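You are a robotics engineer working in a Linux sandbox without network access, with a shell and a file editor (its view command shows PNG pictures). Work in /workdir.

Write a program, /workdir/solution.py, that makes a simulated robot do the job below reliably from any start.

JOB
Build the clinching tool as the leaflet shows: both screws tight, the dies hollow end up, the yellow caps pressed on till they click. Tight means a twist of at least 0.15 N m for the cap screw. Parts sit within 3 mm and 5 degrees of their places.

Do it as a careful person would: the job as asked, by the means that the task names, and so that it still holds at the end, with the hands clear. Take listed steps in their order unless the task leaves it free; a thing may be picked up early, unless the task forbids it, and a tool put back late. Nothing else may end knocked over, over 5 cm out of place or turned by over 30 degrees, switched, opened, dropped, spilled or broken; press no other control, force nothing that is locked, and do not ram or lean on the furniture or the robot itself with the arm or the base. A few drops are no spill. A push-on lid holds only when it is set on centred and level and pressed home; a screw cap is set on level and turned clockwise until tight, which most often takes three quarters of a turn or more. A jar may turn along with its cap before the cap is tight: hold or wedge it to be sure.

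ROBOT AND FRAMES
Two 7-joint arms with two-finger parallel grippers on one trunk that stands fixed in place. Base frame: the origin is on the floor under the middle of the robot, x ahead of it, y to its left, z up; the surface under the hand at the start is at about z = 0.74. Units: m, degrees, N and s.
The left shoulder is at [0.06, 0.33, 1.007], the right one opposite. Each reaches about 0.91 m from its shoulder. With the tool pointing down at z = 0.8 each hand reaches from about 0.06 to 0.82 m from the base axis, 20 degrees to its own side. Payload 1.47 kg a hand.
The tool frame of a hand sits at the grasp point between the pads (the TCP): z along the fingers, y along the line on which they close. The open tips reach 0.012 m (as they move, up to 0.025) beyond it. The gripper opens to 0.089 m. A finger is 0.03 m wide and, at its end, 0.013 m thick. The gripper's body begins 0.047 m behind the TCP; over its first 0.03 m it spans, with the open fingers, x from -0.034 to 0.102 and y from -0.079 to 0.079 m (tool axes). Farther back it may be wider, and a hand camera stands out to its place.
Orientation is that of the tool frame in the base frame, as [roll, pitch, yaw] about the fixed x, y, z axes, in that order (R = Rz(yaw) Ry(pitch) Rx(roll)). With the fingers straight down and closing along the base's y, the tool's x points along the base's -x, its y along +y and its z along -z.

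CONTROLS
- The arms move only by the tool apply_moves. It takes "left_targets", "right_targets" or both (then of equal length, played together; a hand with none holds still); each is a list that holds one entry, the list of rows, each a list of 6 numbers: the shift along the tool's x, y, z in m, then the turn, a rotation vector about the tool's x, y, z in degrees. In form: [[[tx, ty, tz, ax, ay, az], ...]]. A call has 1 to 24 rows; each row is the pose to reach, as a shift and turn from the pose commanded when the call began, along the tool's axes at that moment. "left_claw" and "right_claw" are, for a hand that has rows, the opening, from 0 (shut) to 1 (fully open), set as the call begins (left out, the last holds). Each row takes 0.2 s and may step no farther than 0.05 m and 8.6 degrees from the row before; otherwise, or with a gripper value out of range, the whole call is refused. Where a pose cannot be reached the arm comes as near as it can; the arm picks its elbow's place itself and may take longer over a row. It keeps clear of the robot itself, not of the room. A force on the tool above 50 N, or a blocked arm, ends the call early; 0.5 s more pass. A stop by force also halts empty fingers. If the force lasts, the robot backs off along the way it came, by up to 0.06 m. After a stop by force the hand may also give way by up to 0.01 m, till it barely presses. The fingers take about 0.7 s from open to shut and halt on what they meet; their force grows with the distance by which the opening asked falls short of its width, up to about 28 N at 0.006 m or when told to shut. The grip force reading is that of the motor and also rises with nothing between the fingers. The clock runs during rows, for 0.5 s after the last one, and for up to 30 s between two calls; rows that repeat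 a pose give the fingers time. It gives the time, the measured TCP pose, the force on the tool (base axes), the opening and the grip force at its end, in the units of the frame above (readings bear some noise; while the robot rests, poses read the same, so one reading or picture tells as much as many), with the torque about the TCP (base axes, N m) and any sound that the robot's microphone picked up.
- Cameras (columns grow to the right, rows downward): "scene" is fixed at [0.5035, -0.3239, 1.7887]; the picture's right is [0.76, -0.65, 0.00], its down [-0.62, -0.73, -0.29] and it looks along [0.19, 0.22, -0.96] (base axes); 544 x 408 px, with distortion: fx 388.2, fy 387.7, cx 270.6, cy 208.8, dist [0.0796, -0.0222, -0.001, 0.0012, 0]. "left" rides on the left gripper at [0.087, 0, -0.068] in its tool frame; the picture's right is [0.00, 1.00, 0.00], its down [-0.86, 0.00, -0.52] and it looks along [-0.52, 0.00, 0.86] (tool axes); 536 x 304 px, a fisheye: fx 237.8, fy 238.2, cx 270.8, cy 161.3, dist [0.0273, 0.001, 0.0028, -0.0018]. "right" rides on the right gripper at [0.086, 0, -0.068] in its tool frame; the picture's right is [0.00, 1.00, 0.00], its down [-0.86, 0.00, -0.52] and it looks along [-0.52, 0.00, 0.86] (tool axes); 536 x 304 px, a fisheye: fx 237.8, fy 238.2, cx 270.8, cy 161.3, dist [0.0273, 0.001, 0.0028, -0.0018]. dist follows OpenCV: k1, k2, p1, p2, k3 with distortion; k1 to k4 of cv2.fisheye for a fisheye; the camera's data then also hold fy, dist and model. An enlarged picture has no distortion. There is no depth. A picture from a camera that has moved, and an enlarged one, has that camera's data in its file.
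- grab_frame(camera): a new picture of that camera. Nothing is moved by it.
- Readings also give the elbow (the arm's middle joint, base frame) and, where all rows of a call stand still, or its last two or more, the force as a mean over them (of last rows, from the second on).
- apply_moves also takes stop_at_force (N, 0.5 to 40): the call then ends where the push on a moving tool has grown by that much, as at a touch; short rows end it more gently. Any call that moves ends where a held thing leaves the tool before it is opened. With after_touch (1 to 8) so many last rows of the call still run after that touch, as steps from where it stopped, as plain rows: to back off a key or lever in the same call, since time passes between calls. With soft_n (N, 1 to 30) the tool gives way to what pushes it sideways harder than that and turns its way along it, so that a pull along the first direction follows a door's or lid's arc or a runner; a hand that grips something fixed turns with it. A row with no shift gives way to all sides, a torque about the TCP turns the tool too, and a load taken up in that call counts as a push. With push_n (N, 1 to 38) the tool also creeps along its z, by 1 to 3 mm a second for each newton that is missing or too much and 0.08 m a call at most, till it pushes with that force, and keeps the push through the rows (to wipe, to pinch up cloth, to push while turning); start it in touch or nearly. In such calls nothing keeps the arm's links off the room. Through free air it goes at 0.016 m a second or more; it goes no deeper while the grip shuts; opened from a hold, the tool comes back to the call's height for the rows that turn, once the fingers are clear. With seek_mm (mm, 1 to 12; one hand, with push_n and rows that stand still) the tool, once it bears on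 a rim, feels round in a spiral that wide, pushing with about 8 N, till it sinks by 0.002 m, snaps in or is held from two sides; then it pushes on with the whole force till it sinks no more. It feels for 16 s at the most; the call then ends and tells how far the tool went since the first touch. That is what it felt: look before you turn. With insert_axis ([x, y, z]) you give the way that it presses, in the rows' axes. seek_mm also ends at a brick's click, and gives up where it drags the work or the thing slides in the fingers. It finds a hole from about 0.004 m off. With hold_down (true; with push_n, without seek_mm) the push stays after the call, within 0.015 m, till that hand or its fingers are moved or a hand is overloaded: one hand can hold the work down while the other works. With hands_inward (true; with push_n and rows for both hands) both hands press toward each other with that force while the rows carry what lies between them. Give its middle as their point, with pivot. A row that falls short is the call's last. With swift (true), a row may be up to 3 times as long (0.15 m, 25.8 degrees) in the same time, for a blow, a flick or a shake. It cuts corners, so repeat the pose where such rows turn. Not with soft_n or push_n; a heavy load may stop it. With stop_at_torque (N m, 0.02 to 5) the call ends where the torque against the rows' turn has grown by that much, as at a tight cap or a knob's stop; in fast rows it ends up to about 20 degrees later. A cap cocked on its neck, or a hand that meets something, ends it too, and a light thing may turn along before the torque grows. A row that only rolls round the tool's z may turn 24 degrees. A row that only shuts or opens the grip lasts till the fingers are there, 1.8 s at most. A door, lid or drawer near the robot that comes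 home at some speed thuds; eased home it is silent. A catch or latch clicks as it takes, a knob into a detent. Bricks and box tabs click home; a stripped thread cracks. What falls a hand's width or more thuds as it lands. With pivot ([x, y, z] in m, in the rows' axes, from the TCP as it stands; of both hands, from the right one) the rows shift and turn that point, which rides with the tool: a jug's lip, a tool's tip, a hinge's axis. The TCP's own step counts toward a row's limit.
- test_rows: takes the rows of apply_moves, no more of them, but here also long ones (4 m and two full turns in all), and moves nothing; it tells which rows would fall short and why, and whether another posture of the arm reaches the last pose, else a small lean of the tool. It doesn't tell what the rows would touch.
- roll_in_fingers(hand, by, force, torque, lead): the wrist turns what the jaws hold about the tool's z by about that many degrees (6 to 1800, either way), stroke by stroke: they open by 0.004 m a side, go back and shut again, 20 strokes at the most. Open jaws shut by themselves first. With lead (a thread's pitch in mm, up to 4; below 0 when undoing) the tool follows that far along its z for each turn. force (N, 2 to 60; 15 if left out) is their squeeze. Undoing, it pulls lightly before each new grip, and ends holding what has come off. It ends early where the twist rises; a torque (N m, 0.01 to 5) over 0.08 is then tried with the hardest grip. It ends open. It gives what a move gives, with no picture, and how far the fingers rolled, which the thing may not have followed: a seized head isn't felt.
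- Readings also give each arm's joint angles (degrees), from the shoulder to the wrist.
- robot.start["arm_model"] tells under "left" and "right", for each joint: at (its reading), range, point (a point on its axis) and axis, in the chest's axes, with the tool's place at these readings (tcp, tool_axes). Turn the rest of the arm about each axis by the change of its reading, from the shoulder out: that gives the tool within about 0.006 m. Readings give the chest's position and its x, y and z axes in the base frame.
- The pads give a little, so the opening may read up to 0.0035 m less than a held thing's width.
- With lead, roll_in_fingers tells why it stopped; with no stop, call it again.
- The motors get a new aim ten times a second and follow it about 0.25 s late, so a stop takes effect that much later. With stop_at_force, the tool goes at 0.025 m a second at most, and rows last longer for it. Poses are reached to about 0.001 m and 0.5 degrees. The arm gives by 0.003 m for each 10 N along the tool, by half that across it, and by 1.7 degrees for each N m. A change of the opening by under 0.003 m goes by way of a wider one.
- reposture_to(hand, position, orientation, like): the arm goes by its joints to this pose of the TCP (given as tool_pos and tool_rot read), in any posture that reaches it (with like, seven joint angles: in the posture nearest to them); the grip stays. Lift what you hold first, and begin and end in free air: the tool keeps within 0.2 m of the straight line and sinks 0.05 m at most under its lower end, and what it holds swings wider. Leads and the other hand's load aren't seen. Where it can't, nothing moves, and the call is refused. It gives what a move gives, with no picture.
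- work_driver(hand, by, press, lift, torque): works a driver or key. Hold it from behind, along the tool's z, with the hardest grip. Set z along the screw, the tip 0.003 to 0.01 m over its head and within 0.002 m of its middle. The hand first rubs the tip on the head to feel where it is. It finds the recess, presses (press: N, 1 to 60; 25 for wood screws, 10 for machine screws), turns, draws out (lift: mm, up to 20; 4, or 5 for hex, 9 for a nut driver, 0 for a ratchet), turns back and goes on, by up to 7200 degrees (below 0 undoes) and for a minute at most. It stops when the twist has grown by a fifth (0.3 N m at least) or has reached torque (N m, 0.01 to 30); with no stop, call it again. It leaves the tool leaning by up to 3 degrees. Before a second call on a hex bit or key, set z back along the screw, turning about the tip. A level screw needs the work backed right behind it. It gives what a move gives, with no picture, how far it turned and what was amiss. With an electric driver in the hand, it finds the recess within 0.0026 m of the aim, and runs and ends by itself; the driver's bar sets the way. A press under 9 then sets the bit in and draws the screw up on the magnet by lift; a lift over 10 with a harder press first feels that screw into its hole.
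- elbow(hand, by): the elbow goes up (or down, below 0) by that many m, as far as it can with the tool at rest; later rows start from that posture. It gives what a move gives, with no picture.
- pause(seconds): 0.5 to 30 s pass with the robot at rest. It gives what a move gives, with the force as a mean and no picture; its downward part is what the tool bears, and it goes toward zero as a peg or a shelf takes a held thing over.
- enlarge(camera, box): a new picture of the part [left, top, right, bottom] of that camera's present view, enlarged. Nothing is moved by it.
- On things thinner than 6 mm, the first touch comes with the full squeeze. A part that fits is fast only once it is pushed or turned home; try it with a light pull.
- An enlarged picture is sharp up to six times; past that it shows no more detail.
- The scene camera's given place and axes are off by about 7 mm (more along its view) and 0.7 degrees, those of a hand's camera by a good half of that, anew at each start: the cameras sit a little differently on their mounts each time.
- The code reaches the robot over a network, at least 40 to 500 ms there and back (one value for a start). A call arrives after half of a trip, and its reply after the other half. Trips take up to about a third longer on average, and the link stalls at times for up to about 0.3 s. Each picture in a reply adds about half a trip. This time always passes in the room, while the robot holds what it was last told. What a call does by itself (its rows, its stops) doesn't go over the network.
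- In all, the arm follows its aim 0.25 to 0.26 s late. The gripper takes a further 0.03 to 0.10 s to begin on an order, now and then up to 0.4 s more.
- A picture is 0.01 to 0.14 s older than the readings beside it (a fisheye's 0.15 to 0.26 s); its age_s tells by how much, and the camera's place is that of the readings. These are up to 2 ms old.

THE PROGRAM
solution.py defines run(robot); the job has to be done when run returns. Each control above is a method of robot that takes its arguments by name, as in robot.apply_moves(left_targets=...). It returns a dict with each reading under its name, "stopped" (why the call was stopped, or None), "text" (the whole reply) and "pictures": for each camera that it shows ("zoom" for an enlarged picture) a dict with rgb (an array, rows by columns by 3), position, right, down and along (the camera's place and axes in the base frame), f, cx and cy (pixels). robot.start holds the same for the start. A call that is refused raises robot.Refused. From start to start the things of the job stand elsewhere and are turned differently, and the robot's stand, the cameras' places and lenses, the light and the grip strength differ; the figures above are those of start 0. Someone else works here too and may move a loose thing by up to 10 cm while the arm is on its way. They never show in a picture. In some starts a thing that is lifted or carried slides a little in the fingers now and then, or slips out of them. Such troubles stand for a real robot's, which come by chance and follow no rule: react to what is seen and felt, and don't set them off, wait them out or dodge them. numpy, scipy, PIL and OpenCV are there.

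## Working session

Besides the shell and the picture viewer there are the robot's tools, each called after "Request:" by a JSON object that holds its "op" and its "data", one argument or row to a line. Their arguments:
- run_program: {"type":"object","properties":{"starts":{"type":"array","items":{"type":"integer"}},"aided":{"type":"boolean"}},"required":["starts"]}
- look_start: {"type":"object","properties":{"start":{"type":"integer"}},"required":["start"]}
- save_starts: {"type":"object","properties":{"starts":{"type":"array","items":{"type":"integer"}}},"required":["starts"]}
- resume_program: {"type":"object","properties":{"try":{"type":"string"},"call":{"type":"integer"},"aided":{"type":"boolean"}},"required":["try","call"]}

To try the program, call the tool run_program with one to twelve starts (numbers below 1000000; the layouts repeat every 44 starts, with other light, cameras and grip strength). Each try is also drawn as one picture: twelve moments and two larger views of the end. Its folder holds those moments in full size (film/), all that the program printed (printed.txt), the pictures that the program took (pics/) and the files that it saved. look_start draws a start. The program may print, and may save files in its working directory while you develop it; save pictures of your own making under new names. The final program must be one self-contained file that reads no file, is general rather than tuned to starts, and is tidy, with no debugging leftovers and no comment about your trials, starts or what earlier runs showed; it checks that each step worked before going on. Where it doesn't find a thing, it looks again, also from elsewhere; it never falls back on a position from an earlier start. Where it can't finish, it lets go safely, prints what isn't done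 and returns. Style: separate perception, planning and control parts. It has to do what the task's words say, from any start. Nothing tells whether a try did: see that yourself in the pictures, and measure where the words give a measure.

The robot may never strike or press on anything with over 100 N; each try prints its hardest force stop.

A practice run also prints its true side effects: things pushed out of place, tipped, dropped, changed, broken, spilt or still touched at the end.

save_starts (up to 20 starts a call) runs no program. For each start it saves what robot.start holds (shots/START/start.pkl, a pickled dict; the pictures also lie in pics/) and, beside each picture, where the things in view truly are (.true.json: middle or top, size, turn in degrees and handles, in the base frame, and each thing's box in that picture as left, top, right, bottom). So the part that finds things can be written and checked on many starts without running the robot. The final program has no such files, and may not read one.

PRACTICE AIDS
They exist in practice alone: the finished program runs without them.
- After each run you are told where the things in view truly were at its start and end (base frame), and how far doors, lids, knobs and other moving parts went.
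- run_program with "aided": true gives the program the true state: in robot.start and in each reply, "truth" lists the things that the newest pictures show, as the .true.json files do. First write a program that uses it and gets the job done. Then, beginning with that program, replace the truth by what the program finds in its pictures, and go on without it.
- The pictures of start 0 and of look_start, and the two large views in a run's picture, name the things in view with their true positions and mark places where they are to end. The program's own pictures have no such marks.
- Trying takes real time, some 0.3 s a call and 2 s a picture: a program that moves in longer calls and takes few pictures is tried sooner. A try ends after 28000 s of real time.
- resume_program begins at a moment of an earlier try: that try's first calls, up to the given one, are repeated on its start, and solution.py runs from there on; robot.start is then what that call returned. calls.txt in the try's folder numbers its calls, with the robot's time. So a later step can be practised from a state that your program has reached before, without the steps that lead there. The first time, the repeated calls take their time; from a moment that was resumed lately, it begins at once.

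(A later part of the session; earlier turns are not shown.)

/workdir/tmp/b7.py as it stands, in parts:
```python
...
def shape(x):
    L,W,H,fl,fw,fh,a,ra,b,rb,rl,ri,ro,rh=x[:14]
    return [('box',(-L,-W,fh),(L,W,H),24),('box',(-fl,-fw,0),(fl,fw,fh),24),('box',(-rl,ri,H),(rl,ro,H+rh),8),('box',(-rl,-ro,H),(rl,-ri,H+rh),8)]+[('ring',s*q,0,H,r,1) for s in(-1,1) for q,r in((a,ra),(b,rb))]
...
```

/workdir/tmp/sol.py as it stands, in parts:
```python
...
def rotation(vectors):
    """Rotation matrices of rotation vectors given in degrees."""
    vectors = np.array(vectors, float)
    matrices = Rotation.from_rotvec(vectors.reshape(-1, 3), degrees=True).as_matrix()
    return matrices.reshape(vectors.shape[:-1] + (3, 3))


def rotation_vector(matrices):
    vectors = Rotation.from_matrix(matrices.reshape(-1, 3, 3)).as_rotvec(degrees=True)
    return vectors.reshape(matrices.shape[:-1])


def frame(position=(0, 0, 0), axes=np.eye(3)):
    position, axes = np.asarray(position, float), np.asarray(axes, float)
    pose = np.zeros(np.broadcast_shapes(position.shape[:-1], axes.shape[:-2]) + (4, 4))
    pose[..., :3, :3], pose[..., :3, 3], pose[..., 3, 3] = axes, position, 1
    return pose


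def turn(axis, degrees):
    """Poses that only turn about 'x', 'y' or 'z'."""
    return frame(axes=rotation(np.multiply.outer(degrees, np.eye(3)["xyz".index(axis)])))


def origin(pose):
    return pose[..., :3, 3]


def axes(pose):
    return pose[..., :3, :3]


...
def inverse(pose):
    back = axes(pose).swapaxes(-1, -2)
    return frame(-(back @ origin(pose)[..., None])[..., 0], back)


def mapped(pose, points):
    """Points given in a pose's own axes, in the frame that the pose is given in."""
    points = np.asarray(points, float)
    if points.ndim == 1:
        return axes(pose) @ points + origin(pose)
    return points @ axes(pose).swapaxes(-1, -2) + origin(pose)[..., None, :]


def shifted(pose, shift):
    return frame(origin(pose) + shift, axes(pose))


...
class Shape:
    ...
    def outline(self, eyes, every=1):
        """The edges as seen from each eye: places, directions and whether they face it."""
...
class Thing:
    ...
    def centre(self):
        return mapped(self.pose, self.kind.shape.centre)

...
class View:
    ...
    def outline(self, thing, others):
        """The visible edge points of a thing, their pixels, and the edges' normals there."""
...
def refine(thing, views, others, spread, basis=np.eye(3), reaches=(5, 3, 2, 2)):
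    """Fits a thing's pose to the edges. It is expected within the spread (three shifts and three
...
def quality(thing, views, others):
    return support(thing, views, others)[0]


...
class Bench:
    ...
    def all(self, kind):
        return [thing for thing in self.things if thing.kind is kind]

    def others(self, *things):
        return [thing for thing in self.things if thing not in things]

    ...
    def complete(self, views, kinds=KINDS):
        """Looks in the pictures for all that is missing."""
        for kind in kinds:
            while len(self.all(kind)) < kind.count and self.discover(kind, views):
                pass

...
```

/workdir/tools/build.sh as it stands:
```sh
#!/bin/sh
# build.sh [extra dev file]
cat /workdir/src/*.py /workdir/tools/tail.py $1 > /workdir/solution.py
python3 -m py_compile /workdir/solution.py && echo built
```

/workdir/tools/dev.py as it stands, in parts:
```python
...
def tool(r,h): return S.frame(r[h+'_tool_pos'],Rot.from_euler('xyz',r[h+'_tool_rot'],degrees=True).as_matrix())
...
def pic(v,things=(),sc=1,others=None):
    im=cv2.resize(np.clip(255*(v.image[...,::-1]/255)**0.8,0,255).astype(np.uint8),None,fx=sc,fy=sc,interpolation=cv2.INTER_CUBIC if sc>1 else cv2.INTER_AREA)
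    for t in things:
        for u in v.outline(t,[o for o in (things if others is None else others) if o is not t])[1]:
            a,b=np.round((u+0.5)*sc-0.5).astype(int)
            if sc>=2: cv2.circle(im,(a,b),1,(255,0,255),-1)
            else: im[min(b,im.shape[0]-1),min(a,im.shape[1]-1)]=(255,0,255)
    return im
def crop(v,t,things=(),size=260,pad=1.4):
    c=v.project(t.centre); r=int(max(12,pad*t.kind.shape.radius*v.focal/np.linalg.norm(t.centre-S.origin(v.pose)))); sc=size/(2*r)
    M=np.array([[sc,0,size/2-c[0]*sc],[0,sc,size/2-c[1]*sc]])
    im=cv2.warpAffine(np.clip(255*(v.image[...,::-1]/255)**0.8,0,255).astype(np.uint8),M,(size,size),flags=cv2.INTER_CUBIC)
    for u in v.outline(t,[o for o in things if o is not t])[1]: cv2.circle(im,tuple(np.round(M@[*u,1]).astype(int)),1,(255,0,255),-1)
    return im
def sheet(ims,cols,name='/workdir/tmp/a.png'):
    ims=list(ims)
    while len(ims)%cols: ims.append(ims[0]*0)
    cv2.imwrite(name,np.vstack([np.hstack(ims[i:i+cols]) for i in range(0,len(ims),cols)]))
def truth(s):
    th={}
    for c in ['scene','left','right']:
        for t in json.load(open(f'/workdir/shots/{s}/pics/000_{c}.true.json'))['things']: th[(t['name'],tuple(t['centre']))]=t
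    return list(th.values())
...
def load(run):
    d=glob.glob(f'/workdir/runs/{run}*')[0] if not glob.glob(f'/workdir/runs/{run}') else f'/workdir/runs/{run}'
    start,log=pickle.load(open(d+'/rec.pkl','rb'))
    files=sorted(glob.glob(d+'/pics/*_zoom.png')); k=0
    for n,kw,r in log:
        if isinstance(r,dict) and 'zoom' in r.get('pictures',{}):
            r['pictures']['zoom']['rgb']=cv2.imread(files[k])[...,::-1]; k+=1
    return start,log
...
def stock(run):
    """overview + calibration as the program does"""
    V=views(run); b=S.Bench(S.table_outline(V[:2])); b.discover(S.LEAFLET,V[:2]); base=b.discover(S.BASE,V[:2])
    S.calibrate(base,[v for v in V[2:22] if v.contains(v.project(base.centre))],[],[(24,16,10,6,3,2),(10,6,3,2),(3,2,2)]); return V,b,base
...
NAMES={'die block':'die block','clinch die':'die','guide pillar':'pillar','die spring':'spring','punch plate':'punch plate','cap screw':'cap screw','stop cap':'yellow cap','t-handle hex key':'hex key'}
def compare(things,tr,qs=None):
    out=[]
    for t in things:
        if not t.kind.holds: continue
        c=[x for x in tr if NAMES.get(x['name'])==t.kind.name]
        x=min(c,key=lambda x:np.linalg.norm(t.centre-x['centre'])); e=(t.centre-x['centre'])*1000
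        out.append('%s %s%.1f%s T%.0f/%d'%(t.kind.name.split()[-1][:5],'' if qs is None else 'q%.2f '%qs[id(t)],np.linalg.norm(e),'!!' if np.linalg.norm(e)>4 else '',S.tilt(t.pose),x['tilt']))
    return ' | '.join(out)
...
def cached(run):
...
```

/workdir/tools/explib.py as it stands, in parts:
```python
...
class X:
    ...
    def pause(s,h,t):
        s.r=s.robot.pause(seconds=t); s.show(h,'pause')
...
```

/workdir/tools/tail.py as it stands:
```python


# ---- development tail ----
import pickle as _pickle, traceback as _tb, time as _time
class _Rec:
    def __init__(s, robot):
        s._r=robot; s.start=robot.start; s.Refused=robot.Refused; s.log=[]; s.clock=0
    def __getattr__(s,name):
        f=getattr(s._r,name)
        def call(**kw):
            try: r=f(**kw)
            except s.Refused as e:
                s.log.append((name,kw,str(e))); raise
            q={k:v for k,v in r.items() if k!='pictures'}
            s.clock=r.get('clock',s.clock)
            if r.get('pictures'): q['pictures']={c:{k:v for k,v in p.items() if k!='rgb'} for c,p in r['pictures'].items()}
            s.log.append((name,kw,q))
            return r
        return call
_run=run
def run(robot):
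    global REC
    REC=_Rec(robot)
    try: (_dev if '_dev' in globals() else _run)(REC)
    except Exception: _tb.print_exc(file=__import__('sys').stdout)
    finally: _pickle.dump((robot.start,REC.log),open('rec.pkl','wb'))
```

Request:
{"op": "run_program", "data": {
  "starts": [6,7],
  "aided": true
}}

```text
start 6: the program ran to its end; ended at 417 s after 244 calls; force stops 0; side effects: none; picture: runs/017_start6/film.png
truly, at the start (base frame, m): die block middle [0.286, 0.523, 0.749], turned 167.0 degrees; clinch die middle [0.582, 0.477, 0.755], turned -117.0 degrees; guide pillar middle [0.447, 0.496, 0.792], turned -61.0 degrees; die spring middle [0.263, 0.179, 0.762], turned -89.0 degrees; clinch die middle [0.613, 0.379, 0.755], turned -121.0 degrees; guide pillar middle [0.655, 0.599, 0.792], turned -149.0 degrees; die spring middle [0.505, -0.021, 0.762], turned 163.0 degrees; punch plate middle [0.554, 0.19, 0.77], turned -109.0 degrees; cap screw middle [0.66, 0.416, 0.756], turned 131.0 degrees; stop cap middle [0.365, -0.041, 0.75], turned -166.0 degrees; cap screw middle [0.31, 0.195, 0.756], turned 63.0 degrees; stop cap middle [0.287, -0.027, 0.75], turned -59.0 degrees; t-handle hex key middle [0.39, -0.232, 0.811], turned -90.0 degrees; leaflet middle [0.799, 0.179, 0.873], turned -88.0 degrees
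truly, at the end (base frame, m): die block middle [0.286, 0.523, 0.749], turned 167.0 degrees; clinch die middle [0.582, 0.477, 0.755], turned -117.0 degrees; guide pillar middle [0.447, 0.496, 0.792], turned -61.0 degrees; die spring middle [0.263, 0.179, 0.762], turned -89.0 degrees; clinch die middle [0.613, 0.379, 0.755], turned -121.0 degrees; guide pillar middle [0.655, 0.599, 0.792], turned -149.0 degrees; die spring middle [0.505, -0.021, 0.762], turned 163.0 degrees; punch plate middle [0.554, 0.19, 0.77], turned -109.0 degrees; cap screw middle [0.66, 0.416, 0.756], turned 131.0 degrees; stop cap middle [0.365, -0.041, 0.75], turned -166.0 degrees; cap screw middle [0.31, 0.195, 0.756], turned 63.0 degrees; stop cap middle [0.287, -0.027, 0.75], turned -59.0 degrees; t-handle hex key middle [0.39, -0.232, 0.811], turned -90.0 degrees
Trying to fit die block 1 of 1: no hand can get at the die block.
Trying to fit die block 1 of 1: no hand can get at the die block.
Trying to fit die block 1 of 1: the die block could not be gripped.
Trying to fit die block 1 of 1: no hand can get at the die block.
Trying to fit die block 1 of 1: no hand can get at the die block.
Trying to fit die block 1 of 1: the die block could not be gripped.
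Trying to fit die block 1 of 1: no hand can get at the die block.
Trying to fit die block 1 of 1: no hand can get at the die block.
Stopped: no hand can get at the die block. Not done: fit die block 1 of 1, fit cap screw 1 of 2, fit cap screw 2 of 2, run the screws down, tighten the screws, put the key back, fit die 1 of 2, fit die 2 of 2, fit pillar 1 of 2, fit pillar 2 of 2, fit spring 1 of 2, fit spring 2 of 2, fit punch plate 1 of 1, fit yellow cap 1 of 2, fit yellow cap 2 of 2, check the finished tool.

start 7: the program ran to its end; ended at 934 s after 574 calls; force stops 1, the hardest at 50 N; side effects: none; picture: runs/017_start7/film.png
truly, at the start (base frame, m): die block middle [0.442, 0.455, 0.749], turned -39.0 degrees; clinch die middle [0.351, 0.531, 0.755], turned -65.0 degrees; guide pillar middle [0.343, 0.392, 0.792], turned -145.0 degrees; die spring middle [0.452, -0.076, 0.762], turned -34.0 degrees; clinch die middle [0.603, 0.23, 0.755], turned 113.0 degrees; guide pillar middle [0.492, 0.347, 0.792], turned 147.0 degrees; die spring middle [0.368, -0.06, 0.762], turned 86.0 degrees; punch plate middle [0.624, -0.265, 0.766], turned -114.0 degrees; cap screw middle [0.618, 0.356, 0.756], turned -135.0 degrees; stop cap middle [0.487, -0.235, 0.75], turned -126.0 degrees; cap screw middle [0.565, 0.174, 0.756], turned 65.0 degrees; stop cap middle [0.337, -0.11, 0.75], turned -164.0 degrees; t-handle hex key middle [0.44, -0.282, 0.811], turned -90.0 degrees
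truly, at the end (base frame, m): die block middle [0.47, 0.1, 0.774], turned -90.0 degrees; clinch die middle [0.431, 0.502, 0.748], turned 45.0 degrees; guide pillar middle [0.343, 0.392, 0.792], turned -145.0 degrees; die spring middle [0.452, -0.076, 0.762], turned -34.0 degrees; clinch die middle [0.472, 0.621, 0.755], turned -27.0 degrees; guide pillar middle [0.492, 0.347, 0.792], turned 147.0 degrees; die spring middle [0.368, -0.06, 0.762], turned 86.0 degrees; punch plate middle [0.624, -0.265, 0.766], turned -114.0 degrees; cap screw middle [0.47, 0.14, 0.775], turned 179.0 degrees; stop cap middle [0.487, -0.235, 0.75], turned -126.0 degrees; cap screw middle [0.47, 0.06, 0.775], turned 4.0 degrees; stop cap middle [0.337, -0.11, 0.75], turned -164.0 degrees; t-handle hex key middle [0.44, -0.281, 0.811], turned -90.0 degrees
Trying to fit die 1 of 2: the die is not in its seat.
Trying to fit die 1 of 2: no hand can get at the die.
Trying to fit die 1 of 2: the die has slipped out of the fingers.
Trying to fit die 1 of 2: the die has slipped out of the fingers.
Trying to fit die 1 of 2: no hand can get at the die.
Trying to fit die 1 of 2: the die has slipped out of the fingers.
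Trying to fit die 1 of 2: the die has slipped out of the fingers.
Trying to fit die 1 of 2: no hand can get at the die.
Stopped: no hand can get at the die. Not done: fit die 1 of 2, fit die 2 of 2, fit pillar 1 of 2, fit pillar 2 of 2, fit spring 1 of 2, fit spring 2 of 2, fit punch plate 1 of 1, fit yellow cap 1 of 2, fit yellow cap 2 of 2, check the finished tool.
```

```bash
cd /workdir; head -24 runs/017_start6/trace.txt | cut -c1-150; echo; head -62 runs/017_start7/trace.txt | cut -c1-150
```

```text
   8    14 discover leaflet [0.8126 0.1891 0.8728] T0 q0.52 
   8    14 discover base [0.4243 0.1485 0.7555] T0 q0.69 
  77   112 track leaflet True q0.85 d(-15.2 -8.7 -0.0)mm (0.0 -0.0 0.6)deg 
  77   112 discover hex key [ 0.3898 -0.2321  0.8093] T0 q0.60 
  77   112 take_stock 18 things [62.1s]
  77   112 plan_move die block INF 
  77   112 TROUBLE no hand can get at the die block
  77   112 recover done 
  88   159 discover die block none [3.5s]
  99   176 discover die block none [3.8s]
  99   176 discover die block none [3.5s]
 112   196 discover die block [0.7643 0.8068 0.76  ] T90 q0.61 [5.8s]
 122   214 discover die block [0.7545 0.8082 0.7551] T90 q0.40 [3.4s]
 122   214 plan_move die block INF 
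 122   214 TROUBLE no hand can get at the die block
 122   214 recover done 
 131   230 discover die block [0.6931 0.8089 0.7617] T85 q0.51 
 131   230 plan_move die block L c87.1 stage[ 0.41 -0.12] T45 w18 b7 lean30/52 spin132/-41 
 133   236 can_follow NO 
 133   236 plan_move die block L c87.2 stage[ 0.41 -0.12] T45 w18 b7 lean30/52 spin-48/139 
 138   242 track die block True q0.42 d(1.1 2.2 -0.2)mm (-0.7 0.4 -0.1)deg 
 146   254 TROUBLE the die block could not be gripped
 146   254 recover done 
 156   268 discover die block none [3.1s]

   8    14 discover leaflet [0.8226 0.203  0.8728] T0 q0.76 
   8    14 discover base [0.4693 0.098  0.7555] T0 q0.67 
  77   109 track leaflet True q0.90 d(5.8 0.4 0.0)mm (-0.0 -0.0 0.4)deg 
  77   109 take_stock 18 things [58.4s]
  77   109 plan_move die block L c1.7 seat w40 b12 lean0/0 spin-56/-60 
  83   148 track die block True q0.94 d(0.3 0.1 0.0)mm (0.0 0.0 0.0)deg 
  92   164 fit_in_hand q0.98 d(0.2 0.3 -0.3)mm (0.0 -0.1 -0.0)deg 
 100   174 lower short -0.0 d(0.0 0.9 -0.0)mm (-0.0 0.1 -0.1)deg calls 3 F[ 1.9 -0.7 -4. ]  
 104   179 find_on_seat die block q0.93 d(0.4 0.4 -0.3)mm (0.2 0.1 -0.3)deg 
 104   179 plan_move cap screw L c1.8 seat w13 b7 lean0/0 spin-15/3 
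 108   185 track cap screw True q0.59 d(-0.2 -0.3 0.0)mm (-0.0 -0.0 0.0)deg 
 115   196 fit_in_hand q0.57 d(-1.7 0.2 1.7)mm (0.1 -0.8 0.0)deg 
 126   214 feel d(-2.8 0.1 -19.5)mm (0.7 -1.0 0.2)deg 
 126   214 lower short -2.6 d(-1.6 -0.2 -2.6)mm (0.6 -0.9 0.2)deg calls 5 F[-0.02  0.36  5.09]  
 130   218 find_on_seat cap screw q0.68 d(-0.3 -0.2 -0.7)mm (0.1 -0.1 0.0)deg 
 130   218 plan_move cap screw L c1.7 seat w13 b7 lean0/0 spin-9/-5 
 134   223 track cap screw True q0.61 d(0.4 -0.6 -0.0)mm (0.0 0.0 -0.0)deg 
 142   237 fit_in_hand q0.60 d(-2.7 -0.1 1.1)mm (0.6 -1.4 0.0)deg 
 150   248 lower short -2.3 d(-1.1 0.2 -2.3)mm (-0.2 -0.0 -0.0)deg calls 3 F[-0.9 -0.7 -0.3]  
 154   253 find_on_seat cap screw q0.62 d(-0.3 -0.6 -0.2)mm (0.1 -0.1 0.0)deg 
 213   346 find_on_seat cap screw q0.63 d(0.1 -0.2 -5.2)mm (0.0 0.0 0.0)deg 
 213   346 run_down calls 59 
 268   432 find_on_seat cap screw q0.60 d(-0.1 0.2 -4.9)mm (-0.1 -0.0 0.0)deg 
 268   432 run_down calls 55 
 268   432 plan_key hex key R c-1.7 seat w18 b30 lean0/0 spin83/83 [3.6s]
 276   452 track hex key True q0.76 d(0.3 -0.9 0.0)mm (-0.0 0.0 0.1)deg 
 284   468 fit_in_hand q0.68 d(2.9 0.3 -1.0)mm (-0.2 2.0 0.0)deg 
 286   470 fit_in_hand q0.72 d(0.1 0.2 -0.1)mm (-0.1 0.0 0.1)deg 
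 297   489 stroke True calls 15 peak 0.43 
 299   492 fit_in_hand q0.73 d(0.0 -0.5 0.2)mm (0.2 0.3 -0.1)deg 
 308   510 stroke True calls 11 peak 0.35 
 311   516 fit_in_hand q0.72 d(0.8 -0.2 0.8)mm (0.0 0.4 0.0)deg 
 320   530 lower short 2.3 d(-0.2 -0.7 2.3)mm (-0.0 -0.0 0.1)deg calls 3 F[-0.1 -0.6 -0.7]  
 324   534 track hex key True q0.64 d(0.1 -0.9 0.0)mm (0.0 -0.0 -0.0)deg 
 324   534 plan_move die L c2.2 seat w16 b6 lean0/0 spin4/-59 
 331   548 track die True q0.74 d(-1.1 -0.2 -0.9)mm (-0.0 0.8 -1.0)deg 
 342   565 fit_in_hand q0.77 d(-2.3 0.3 4.1)mm (0.2 2.1 -0.0)deg 
 344   567 fit_in_hand q0.75 d(-0.1 0.2 -0.0)mm (0.1 -0.0 -0.0)deg 
 351   576 lower short 13.6 d(1.4 0.5 13.6)mm (0.3 -0.1 0.0)deg calls 3 F[-0.3 -0.2  0.3]  
 355   580 find_on_seat die none 
 365   594 find_on_seat die none 
 365   594 TROUBLE the die is not in its seat
 365   594 recover done 
 376   611 discover die [0.469  0.0917 0.7889] T108 q0.67 
 376   611 plan_move die INF 
 376   611 TROUBLE no hand can get at the die
 376   611 recover done 
 386   631 discover die [0.4689 0.0909 0.7905] T75 q0.64 
 386   631 plan_move die L c10.8 stage[0.47 0.62] T0 w16 b7 lean35/40 spin99/-11 
 391   643 track die True q0.67 d(0.6 0.7 -0.6)mm (1.9 -0.0 0.1)deg 
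 401   662 fit_in_hand q0.78 d(-2.8 0.0 3.9)mm (0.0 1.1 0.1)deg 
 403   664 fit_in_hand q0.94 d(-2.2 -0.0 3.0)mm (-0.0 1.3 -0.0)deg 
 405   666 fit_in_hand q0.85 d(-0.3 0.1 -0.1)mm (0.0 -0.3 0.1)deg 
 412   676 track die True q0.86 d(0.7 0.6 -0.0)mm (0.0 -0.0 -0.0)deg 
 412   676 plan_move die L c2.2 seat w16 b6 lean0/0 spin0/-59 
 416   680 track die True q0.64 d(0.9 -0.6 -0.0)mm (-0.0 0.0 -0.0)deg 
 422   690 TROUBLE the die has slipped out of the fingers
 422   690 recover done 
 436   712 discover die [0.3515 0.5322 0.748 ] T90 q0.72 
 436   712 plan_move die L c15.4 stage[0.43 0.5 ] T0 w16 b4 lean50/40 spin113/5 
 440   720 track die True q0.60 d(0.2 0.0 -0.0)mm (0.0 0.0 -0.3)deg 
 449   733 TROUBLE the die has slipped out of the fingers
```

```bash
cd /workdir; cat >> tools/dev.py <<'EOF'
def calls(run,a,b,L=None):
    start,log=L or load(run)
    for i in range(a,b+1):
        n,kw,r=log[i-1]
        if isinstance(r,str): print(i,n,'REFUSED',r[:150]); continue
        if 'left_tool_pos' not in r: print(i,n,{k:str(v)[:80] for k,v in r.items() if 'short' in k}); continue
        h='left' if 'left_targets' in kw or kw.get('hand')=='left' else 'right'; T=tool(r,h)
        o=' '.join('%s=%s'%(k.replace('stop_at_','').replace(h+'_',''),np.round(v,2)) for k,v in kw.items() if 'targets' not in k and k not in('hand','position','orientation','like','pivot'))
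        print(i,'%.0f'%r['clock'],h[0],n[:3],len(kw.get(h+'_targets',[[]])[0]),'%.4f %.4f %.4f'%tuple(T[:3,3]),'F%.1f %.1f %.1f'%tuple(r[h+'_wrist_force']),'Tz%.2f'%r[h+'_ft_torque'][2],'g%.1f/%.0f'%(r[h+'_finger_gap']*1000,r[h+'_grasp_force']),o,(r['stopped'] or '').split('): ')[-1][:40],r.get('heard',''))
EOF
python3 - <<'EOF'
exec(open('/workdir/tools/dev.py').read())
L=load('017_start7'); calls(0,331,352,L); calls(0,416,422,L)
for i in (331,342,416):
    print(i,[(t['centre'],t['tilt']) for t in L[1][i-1][2].get('truth',[]) if 'clinch' in t['name']])
EOF
```

```text
331 enlarge {}
332 550 l app 2 0.6027 0.2300 0.8210 F-0.4 0.2 0.3 Tz-0.01 g28.6/0   
333 552 l app 10 0.6023 0.2304 0.7868 F0.4 -0.3 0.1 Tz0.00 g28.6/0 force=5  
334 553 l app 2 0.6029 0.2298 0.7855 F0.5 0.1 -0.1 Tz-0.03 g28.6/0   
335 554 l app 2 0.6021 0.2305 0.7858 F0.1 0.2 0.3 Tz-0.02 g28.6/0   
336 556 l app 2 0.6028 0.2296 0.7866 F0.1 0.2 -0.4 Tz0.01 g28.6/0   
337 556 l app 2 0.6033 0.2310 0.7857 F0.2 -0.3 -0.3 Tz0.00 g28.6/0   
338 558 l app 2 0.6021 0.2299 0.7867 F-0.3 0.7 0.1 Tz-0.01 g28.6/0   
339 559 l app 3 0.6022 0.2300 0.7868 F0.3 -0.8 0.9 Tz0.04 g15.8/28 claw=0.0  
340 561 l app 5 0.6017 0.2290 0.8001 F0.0 -0.4 -0.2 Tz-0.02 g15.8/28 force=14  
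341 565 l app 18 0.4700 0.0882 0.8444 F-0.1 0.7 -0.4 Tz0.01 g15.8/28   
342 enlarge {}
343 567 l app 3 0.4706 0.0817 0.8486 F0.8 0.6 0.0 Tz0.00 g15.8/27   
344 enlarge {}
345 568 l app 4 0.4707 0.0828 0.8375 F-0.4 1.1 -0.1 Tz0.00 g15.8/28   
346 570 l app 2 0.4697 0.0817 0.8372 F-0.4 -0.6 -0.2 Tz-0.01 g15.8/27   
347 570 l app 2 0.4710 0.0817 0.8382 F-0.3 -0.3 -1.1 Tz-0.04 g15.8/28   
348 572 l app 2 0.4705 0.0825 0.8378 F-0.3 0.0 0.2 Tz0.02 g15.8/28   
349 573 l app 11 0.4705 0.0822 0.8300 F0.1 -0.4 0.2 Tz0.03 g15.8/28 force=4.5 the force on the tool changed by as much 
350 574 l app 3 0.4711 0.0829 0.8299 F-1.0 0.2 1.4 Tz0.02 g15.8/28   
351 576 l app 8 0.4720 0.0827 0.8294 F-0.3 -0.2 0.3 Tz0.02 g15.8/28 force=12 the force on the tool changed by as much 
352 577 l app 3 0.4712 0.0822 0.8303 F0.1 0.3 -0.5 Tz-0.04 g15.8/28   
416 enlarge {}
417 682 l app 2 0.3500 0.5300 0.8221 F-0.7 -0.5 -0.6 Tz0.00 g27.5/0   
418 684 l app 10 0.3514 0.5294 0.7872 F-0.2 -0.6 0.6 Tz0.02 g27.5/0 force=5  
419 685 l app 2 0.3503 0.5309 0.7865 F0.2 -0.6 0.1 Tz-0.01 g27.5/0   
420 687 l app 3 0.3503 0.5309 0.7865 F-0.5 -0.3 0.2 Tz-0.02 g15.6/28 claw=0.0  
421 688 l app 5 0.3493 0.5304 0.7985 F-0.2 -0.1 -0.4 Tz-0.03 g15.6/28 force=14  
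422 690 l app 21 0.3856 0.4973 0.9008 F0.2 -1.9 0.4 Tz-0.01 g0.0/23  the held thing left the tool; the comman 
331 [([0.351, 0.531, 0.755], 0), ([0.603, 0.23, 0.755], 0)]
342 [([0.351, 0.531, 0.755], 0), ([0.47, 0.087, 0.812], 1)]
416 [([0.351, 0.531, 0.755], 0), ([0.472, 0.621, 0.755], 0)]
```

```bash
cd /workdir; tail -n +63 runs/017_start7/trace.txt | grep -v "recover done" | cut -c1-130 | head -24; python3 - <<'EOF'
exec(open('/workdir/tools/dev.py').read())
L=load('017_start7')
for i,(n,kw,r) in enumerate(L[1]):
    if isinstance(r,dict) and ('left the tool' in (r.get('stopped') or '') or 'above' in (r.get('stopped') or '') or '50' in (r.get('stopped') or '')): calls(0,i-1,i+1,L); print('   ',r['stopped'][:200])
EOF
```

```text
 450   733 can_follow NO 
 460   747 discover die [0.3434 0.5418 0.748 ] T90 q0.71 
 460   747 plan_move die L c14.3 stage[0.43 0.5 ] T0 w16 b4 lean50/40 spin-105/5 
 461   747 can_follow NO 
 461   747 plan_move die INF 
 461   747 TROUBLE no hand can get at the die
 462   747 can_follow NO 
 463   747 can_follow NO 
 473   768 discover die [0.3437 0.5419 0.748 ] T90 q0.65 
 473   768 plan_move die L c15.4 stage[0.43 0.5 ] T0 w16 b4 lean50/40 spin117/5 
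 477   776 track die True q0.68 d(0.1 -0.3 -0.0)mm (0.0 0.0 0.0)deg 
 483   786 TROUBLE the die has slipped out of the fingers
 484   786 can_follow NO 
 494   801 discover die [0.3553 0.5669 0.748 ] T90 q0.72 
 494   801 plan_move die L c14.5 stage[0.43 0.5 ] T0 w16 b4 lean50/40 spin123/5 
 498   809 track die True q0.60 d(-0.1 -0.0 -0.0)mm (0.0 0.0 -0.2)deg 
 509   825 TROUBLE the die has slipped out of the fingers
 519   839 discover die [0.3494 0.5721 0.748 ] T90 q0.70 
 519   839 plan_move die L c14.5 stage[0.43 0.5 ] T0 w16 b4 lean50/40 spin124/5 
 523   847 track die True q0.67 d(0.2 -0.2 -0.0)mm (-0.0 -0.0 -0.2)deg 
 535   866 fit_in_hand q0.74 d(-0.6 0.1 1.9)mm (0.0 0.6 -0.0)deg 
 546   879 track die True q0.55 d(-1.1 -0.6 -0.9)mm (-1.3 2.5 4.8)deg 
 546   879 plan_move die L c2.2 seat w16 b6 lean3/0 spin10/-59 
 550   884 track die True q0.62 d(1.8 1.1 29.2)mm (150.6 97.7 -9.0)deg 
124 207 l app 9 0.4713 0.0597 0.8311 F-0.3 0.3 0.1 Tz-0.01 g12.7/28 force=5 the force on the tool changed by as much 
125 208 l app 3 0.4721 0.0598 0.8313 F0.2 -0.2 1.2 Tz0.00 g12.7/28   
126 214 l app 3 0.4693 0.0599 0.8118 F-0.2 -1.7 0.0 Tz0.02 g12.7/28 push_n=8 seek_mm=3 insert_axis=[-0.01 -0.    1.  ] the force on the tool passed its limit a 
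    stopped in row 3 (left hand): the force on the tool passed its limit at 50 N (the readings are from after the stop); the commanded pose is now the measured one
420 687 l app 3 0.3503 0.5309 0.7865 F-0.5 -0.3 0.2 Tz-0.02 g15.6/28 claw=0.0  
421 688 l app 5 0.3493 0.5304 0.7985 F-0.2 -0.1 -0.4 Tz-0.03 g15.6/28 force=14  
422 690 l app 21 0.3856 0.4973 0.9008 F0.2 -1.9 0.4 Tz-0.01 g0.0/23  the held thing left the tool; the comman 
    stopped in row 8 (left hand): the held thing left the tool; the commanded pose is now the measured one
447 729 l app 3 0.3630 0.5177 0.7712 F0.2 -1.0 -0.2 Tz-0.02 g15.6/28 claw=0.0  
448 730 l app 5 0.3620 0.5185 0.7825 F-0.9 -0.5 0.4 Tz0.02 g15.6/28 force=14  
449 733 l app 21 0.3743 0.5192 0.8855 F-0.2 0.4 -0.2 Tz-0.01 g0.0/23  the held thing left the tool; the comman 
    stopped in row 8 (left hand): the held thing left the tool; the commanded pose is now the measured one
481 782 l app 3 0.3571 0.5289 0.7705 F-0.1 0.0 -0.6 Tz-0.01 g15.5/28 claw=0.0  
482 784 l app 5 0.3571 0.5292 0.7824 F-0.4 -0.1 -1.6 Tz0.02 g15.5/28 force=14  
483 786 l app 21 0.3611 0.5278 0.8818 F0.9 -0.3 -0.5 Tz0.01 g0.0/23  the held thing left the tool; the comman 
    stopped in row 7 (left hand): the held thing left the tool; the commanded pose is now the measured one
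507 820 l app 3 0.3713 0.5575 0.7698 F-0.5 -0.6 1.4 Tz0.00 g16.1/28 claw=0.0  
508 822 l app 5 0.3713 0.5567 0.7824 F0.3 -0.3 -0.1 Tz0.01 g16.1/28 force=14  
509 825 l app 21 0.3998 0.5451 0.8359 F0.3 -0.1 0.0 Tz-0.01 g0.2/23  the held thing left the tool; the comman 
    stopped in row 12 (left hand): the held thing left the tool; the commanded pose is now the measured one
```

```bash
cd /workdir; cat > tmp/dev2.py <<'EOF'
def _dev(robot):
    r=robot.pause(seconds=0.5)
    def show(tag):
        q=robot.enlarge(camera='left',box=[200,130,340,270])
        d=min([t for t in q['truth'] if 'clinch' in t['name']],key=lambda t:np.linalg.norm(np.subtract(t['centre'],r['left_tool_pos'])))
        print(tag,r['clock'],r['left_tool_pos'],np.round((np.array(d['centre'])-r['left_tool_pos'])*1000,1),d['tilt'],r['left_finger_gap'],r['stopped'])
    show('start')
    for k in range(7):
        r=robot.apply_moves(left_targets=[[[0,0,-0.01,0,0,0],[0,0,-0.02,0,0,0]]]); show('up')
    for k in range(4):
        s=1 if k%2==0 else -1
        r=robot.apply_moves(left_targets=[[[0,0,s*0.035*j,0,0,0] for j in (1,2,3)]]); show('fast')
EOF
tools/build.sh tmp/dev2.py
```

```text
built
```

Request:
{"op": "resume_program", "data": {
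  "try": "runs/017_start7",
  "call": 421,
  "aided": true
}}

```text
start 7: the program ran to its end; ended at 711 s after 24 calls; force stops 0; side effects: die key is still touched; die die0 is still touched; picture: runs/018_start7/film.png
truly, at the start (base frame, m): die block middle [0.442, 0.455, 0.749], turned -39.0 degrees; clinch die middle [0.351, 0.531, 0.755], turned -65.0 degrees; guide pillar middle [0.343, 0.392, 0.792], turned -145.0 degrees; die spring middle [0.452, -0.076, 0.762], turned -34.0 degrees; clinch die middle [0.603, 0.23, 0.755], turned 113.0 degrees; guide pillar middle [0.492, 0.347, 0.792], turned 147.0 degrees; die spring middle [0.368, -0.06, 0.762], turned 86.0 degrees; punch plate middle [0.624, -0.265, 0.766], turned -114.0 degrees; cap screw middle [0.618, 0.356, 0.756], turned -135.0 degrees; stop cap middle [0.487, -0.235, 0.75], turned -126.0 degrees; cap screw middle [0.565, 0.174, 0.756], turned 65.0 degrees; stop cap middle [0.337, -0.11, 0.75], turned -164.0 degrees; t-handle hex key middle [0.44, -0.282, 0.811], turned -90.0 degrees
truly, at the end (base frame, m): die block middle [0.47, 0.1, 0.774], turned -90.0 degrees; clinch die middle [0.352, 0.532, 0.908], turned -66.0 degrees; guide pillar middle [0.343, 0.392, 0.792], turned -145.0 degrees; die spring middle [0.452, -0.076, 0.762], turned -34.0 degrees; clinch die middle [0.473, 0.62, 0.755], turned -28.0 degrees; guide pillar middle [0.492, 0.347, 0.792], turned 147.0 degrees; die spring middle [0.368, -0.06, 0.762], turned 86.0 degrees; punch plate middle [0.624, -0.265, 0.766], turned -114.0 degrees; cap screw middle [0.432, 0.197, 0.77], turned 60.0 degrees; stop cap middle [0.487, -0.235, 0.75], turned -126.0 degrees; cap screw middle [0.47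, 0.06, 0.78], turned 0.0 degrees; stop cap middle [0.337, -0.11, 0.75], turned -164.0 degrees
start 696.4 [0.3495, 0.5302, 0.7987] [  0.5   0.8 -31.7] 1 0.0155 None
up 697.6 [0.3512, 0.5303, 0.8197] [  0.8   0.7 -31.7] 0 0.0155 None
up 698.9 [0.3509, 0.5295, 0.8402] [  0.1   0.5 -32.2] 0 0.0155 None
up 700.1 [0.3502, 0.5299, 0.8602] [  0.8   0.1 -32.2] 1 0.0155 None
up 701.3 [0.3506, 0.5289, 0.8796] [  0.4   1.1 -31.6] 0 0.0155 None
up 702.5 [0.351, 0.5294, 0.9006] [  1.    0.6 -32.6] 0 0.0155 None
up 703.9 [0.351, 0.5297, 0.9195] [  0.    0.3 -31.5] 0 0.0155 None
up 705.1 [0.3507, 0.5297, 0.94] [  0.3   0.3 -32. ] 0 0.0155 None
fast 706.5 [0.3501, 0.5281, 0.8353] [  0.9  -0.1 -32.3] 0 0.0155 None
fast 707.9 [0.349, 0.529, 0.9393] [  0.    0.  -31.3] 0 0.0155 None
fast 709.3 [0.3503, 0.5316, 0.8342] [  0.7   0.4 -32.2] 0 0.0155 None
fast 710.7 [0.3507, 0.5309, 0.9403] [  0.3   1.1 -32.3] 0 0.0155 None
```

```bash
cd /workdir; python3 - <<'EOF'
exec(open('/workdir/tools/dev.py').read())
L=load('017_start7'); rows=L[1][421][1]['left_targets'][0]
print(np.round(rows[:9],3))
open('tmp/dev2.py','w').write('''
def _dev(robot):
    rows=np.array(%s)
    readings=dict(robot.pause(seconds=0.5)); start=None
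    def pose(r): return frame(r['left_tool_pos'],Rotation.from_euler('xyz',r['left_tool_rot'],degrees=True).as_matrix())
    def show(tag,r):
        q=robot.enlarge(camera='left',box=[200,130,340,270])
        d=min([t for t in q['truth'] if 'clinch' in t['name']],key=lambda t:np.linalg.norm(np.subtract(t['centre'],r['left_tool_pos'])))
        print(tag,r['clock'],r['left_tool_pos'],np.round((np.array(d['centre'])-r['left_tool_pos'])*1000,1),d['tilt'],r['left_finger_gap'],r['stopped'])
    P=frame(rows[:12,:3],rotation(rows[:12,3:]))
    back=inverse(P[-1])@np.concatenate([P[-2::-1],frame()[None]]); back=np.c_[origin(back),rotation_vector(axes(back))]
    for k in range(4):
        r=robot.apply_moves(left_targets=[rows[:12].tolist()]); show('there',r)
        if r['stopped']: break
        r=robot.apply_moves(left_targets=[back.tolist()]); show('back',r)
        if r['stopped']: break
'''%rows)
EOF
tools/build.sh tmp/dev2.py
```

```text
[[ 0.     0.    -0.027 -0.     0.     0.   ]
 [ 0.     0.    -0.054 -0.     0.     0.   ]
 [ 0.     0.    -0.08  -0.     0.     0.   ]
 [ 0.     0.    -0.08  -0.     0.     0.   ]
 [ 0.006  0.024 -0.102  0.001  0.001  7.367]
 [ 0.011  0.049 -0.102  0.002  0.001 14.734]
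 [ 0.014  0.075 -0.102  0.003  0.002 22.101]
 [ 0.015  0.101 -0.102  0.003  0.003 29.467]
 [ 0.014  0.128 -0.102  0.004  0.004 36.834]]
built
```

Request:
{"op": "resume_program", "data": {
  "try": "runs/017_start7",
  "call": 421,
  "aided": true
}}

```text
start 7: the program ran to its end; ended at 719 s after 15 calls; force stops 0; side effects: die key is still touched; picture: runs/019_start7/film.png
truly, at the start (base frame, m): die block middle [0.442, 0.455, 0.749], turned -39.0 degrees; clinch die middle [0.351, 0.531, 0.755], turned -65.0 degrees; guide pillar middle [0.343, 0.392, 0.792], turned -145.0 degrees; die spring middle [0.452, -0.076, 0.762], turned -34.0 degrees; clinch die middle [0.603, 0.23, 0.755], turned 113.0 degrees; guide pillar middle [0.492, 0.347, 0.792], turned 147.0 degrees; die spring middle [0.368, -0.06, 0.762], turned 86.0 degrees; punch plate middle [0.624, -0.265, 0.766], turned -114.0 degrees; cap screw middle [0.618, 0.356, 0.756], turned -135.0 degrees; stop cap middle [0.487, -0.235, 0.75], turned -126.0 degrees; cap screw middle [0.565, 0.174, 0.756], turned 65.0 degrees; stop cap middle [0.337, -0.11, 0.75], turned -164.0 degrees; t-handle hex key middle [0.44, -0.282, 0.811], turned -90.0 degrees
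truly, at the end (base frame, m): die block middle [0.47, 0.1, 0.774], turned -90.0 degrees; clinch die middle [0.301, 0.613, 0.748], turned -146.0 degrees; guide pillar middle [0.343, 0.392, 0.792], turned -145.0 degrees; die spring middle [0.452, -0.076, 0.762], turned -34.0 degrees; clinch die middle [0.473, 0.62, 0.755], turned -28.0 degrees; guide pillar middle [0.492, 0.347, 0.792], turned 147.0 degrees; die spring middle [0.368, -0.06, 0.762], turned 86.0 degrees; punch plate middle [0.624, -0.265, 0.766], turned -114.0 degrees; cap screw middle [0.432, 0.197, 0.77], turned 60.0 degrees; stop cap middle [0.487, -0.235, 0.75], turned -126.0 degrees; cap screw middle [0.47, 0.06, 0.78], turned 0.0 degrees; stop cap middle [0.337, -0.11, 0.75], turned -164.0 degrees
there 699.4 [0.4692, 0.3578, 0.9117] [  0.8  -0.8 -32.7] 0 0.0155 None
back 702.7 [0.3495, 0.5297, 0.7984] [  0.5   1.3 -32.4] 1 0.0155 None
there 706.0 [0.4694, 0.3585, 0.9122] [  0.6  -0.5 -33.2] 0 0.0155 None
back 709.2 [0.348, 0.5298, 0.7996] [  1.    0.2 -33.6] 0 0.0155 None
there 712.4 [0.4695, 0.3573, 0.9129] [  0.5  -0.3 -32.9] 0 0.0155 None
back 715.6 [0.3501, 0.5286, 0.7999] [  0.9   0.4 -32.9] 0 0.0155 None
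there 718.4 [0.4325, 0.4343, 0.9002] [  40.5  185.7 -145.2] 0 0.0001 stopped in row 11 (left hand): the held thing left the tool; the commanded pose is now the measured one
```

```bash
cd /workdir; python3 - <<'EOF'
exec(open('/workdir/tools/dev.py').read())
start,log=load('017_start7'); last=start; D=[]
for n,kw,r in log:
    if isinstance(r,dict) and 'left_tool_pos' in r:
        if n=='apply_moves':
            h='left' if 'left_targets' in kw else 'right'; rows=np.array(kw[h+'_targets'][0]); T=tool(last,h)
            d=T[:3,:3]@rows[-1,:3]
            if len(rows)==2 and 0<np.linalg.norm(d)<0.004 and len(kw)==1: D.append([*d,*(tool(r,h)[:3,3]-T[:3,3])])
        last=r
D=np.array(D)*1000; print(len(D))
for k in range(3):
    for lo,hi in((0,.3),(.3,.6),(.6,1),(1,4)):
        m=(abs(D[:,k])>=lo)&(abs(D[:,k])<hi)
        e=(D[m,3+k]-D[m,k])*np.sign(D[m,k]); print('xyz'[k],lo,hi,m.sum(),'overshoot mean %.2f sd %.2f'%(e.mean(),e.std()))
V,b,base=stock('017_start6'); print(b.outline.round(2).tolist())
EOF
```

```text
117
x 0 0.3 35 overshoot mean 0.03 sd 0.49
x 0.3 0.6 39 overshoot mean 0.18 sd 0.44
x 0.6 1 35 overshoot mean 0.18 sd 0.42
x 1 4 8 overshoot mean -0.00 sd 0.58
y 0 0.3 43 overshoot mean 0.08 sd 0.48
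y 0.3 0.6 40 overshoot mean 0.13 sd 0.43
y 0.6 1 26 overshoot mean 0.26 sd 0.42
y 1 4 8 overshoot mean 0.21 sd 0.38
z 0 0.3 36 overshoot mean 0.17 sd 0.47
z 0.3 0.6 49 overshoot mean 0.08 sd 0.43
z 0.6 1 23 overshoot mean 0.30 sd 0.47
z 1 4 9 overshoot mean 0.22 sd 0.44
[[1.0, 0.82], [0.99, 0.83], [0.86, 0.84], [0.84, 0.84], [0.38, 0.79], [0.21, 0.45], [0.2, 0.42], [0.2, -0.22], [0.21, -0.45], [0.24, -0.47], [0.28, -0.49], [0.98, -0.49], [1.0, -0.11]]
```

```bash
cd /workdir; python3 - <<'EOF'
exec(open('/workdir/tools/dev.py').read())
V,b,base=cached('017_start6'); vs=[v for v in V if v.call<=77][2:]
b.complete(vs); qs={id(t):S.quality(t,vs,b.others(t)) for t in b.things}
print(compare(b.things,truth(6),qs)); print([(t.kind.name,t.centre.round(3).tolist()) for t in b.things if not t.kind.holds])
blk=b.all(S.BLOCK)[0]; print(blk.pose.round(3))
cl=[v for v in V if 77<v.call<=88]
sheet([cv2.resize(pic(v,b.things),(400,400)) for v in cl],3)
EOF
```

```text
key q0.60 1.8 T0/1 | plate q0.86 0.2 T0/0 | block q0.69 465.1!! T75/0 | sprin q0.85 0.2 T0/0 | sprin q0.81 0.5 T0/0 | pilla q0.86 0.2 T0/0 | pilla q0.80 0.5 T0/0 | cap q0.87 0.6 T0/0 | cap q0.84 0.5 T0/0 | die q0.91 0.7 T0/0 | die q0.91 0.2 T0/0 | screw q0.72 0.7 T0/0 | screw q0.65 0.8 T0/0
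[('leaflet', [0.813, 0.189, 0.873]), ('base', [0.42, 0.15, 0.756]), ('rack', [0.52, 0.46, 0.749]), ('rest', [0.52, -0.14, 0.753]), ('key holder', [0.39, -0.23, 0.765])]
[[ 0.073 -0.251  0.965  0.697]
 [ 0.929  0.37   0.026  0.323]
 [-0.364  0.894  0.26   0.753]
 [ 0.     0.     0.     1.   ]]
```

View /workdir/runs/017_start6/film.png

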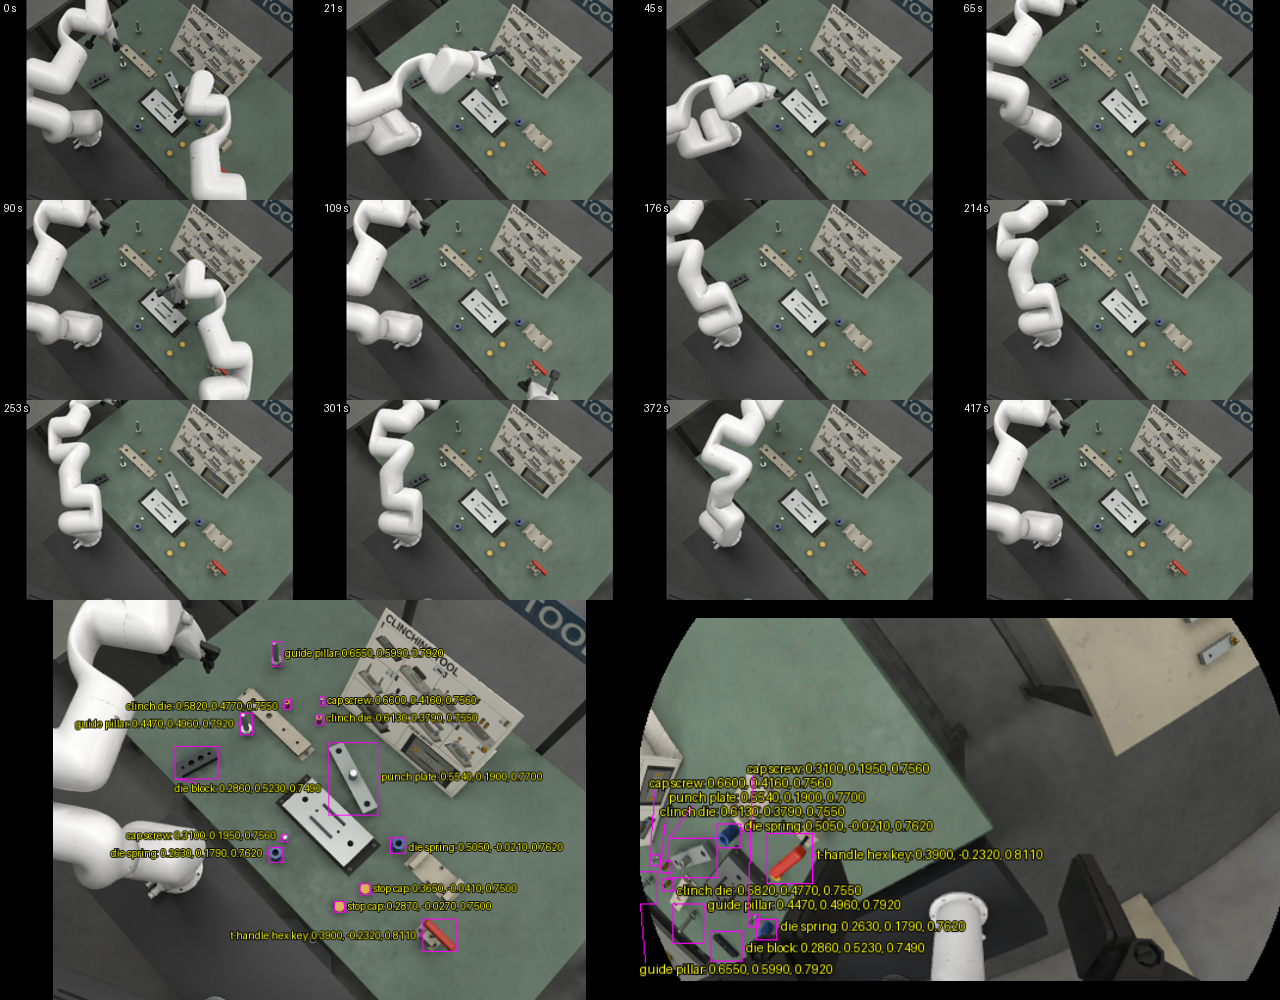

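```bash
cd /workdir; cat >> tools/dev.py <<'EOF'
def truething(v,kind,near=None):
    c=[t for t in v.truth if NAMES.get(t['name'])==kind.name]
    near=S.mapped(v.tool,[0,0,0.04]) if near is None else near
    x=min(c,key=lambda t:np.linalg.norm(np.subtract(t['centre'],near)))
    P=S.turn('z',x['yaw']); return S.Thing(kind,S.shifted(P,np.array(x['centre'])-S.mapped(P,kind.shape.centre)))
EOF
python3 - <<'EOF'
exec(open('/workdir/tools/dev.py').read())
V,b,base=cached('017_start7'); D={v.call:v for v in V}; ims=[]
for c,k in ((108,S.SCREW),(115,S.SCREW),(130,S.SCREW),(331,S.DIE),(342,S.DIE),(416,S.DIE),(286,S.KEY),(276,S.KEY)):
    v=D[c]; t=truething(v,k); p=t.pose
    S.refine(t,[v],[],[0.002,0.002,1e-5,0.001,0.001,0.001],reaches=(8,5,3,2)); print(c,v.size,round(v.focal),((t.pose-p)[:3,3]*1000).round(1),S.quality(t,[v],[]))
    ims.append(crop(v,t,[],330,1.1))
sheet(ims,4)
EOF
```

```text
108 [536 536] 1380 [-1.1  0.3  0. ] 0.5663920044898987
115 [536 536] 1309 [ 0.1 -0.4 -0. ] 0.4824611246585846
130 [536 536] 1382 [-0.5  0.1 -0. ] 0.5028597712516785
331 [536 536] 1382 [-0.1  0.2 -0. ] 0.5794260501861572
342 [536 536] 1244 [-0.3  1.  -0. ] 0.625587522983551
416 [536 536] 1382 [-0.5 -0.3 -0. ] 0.5917921662330627
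286 [536 536] 533 [ 0.6  0.1 -0. ] 0.5853182673454285
276 [536 536] 725 [-0.3 -0.5  0. ] 0.6610294580459595
```

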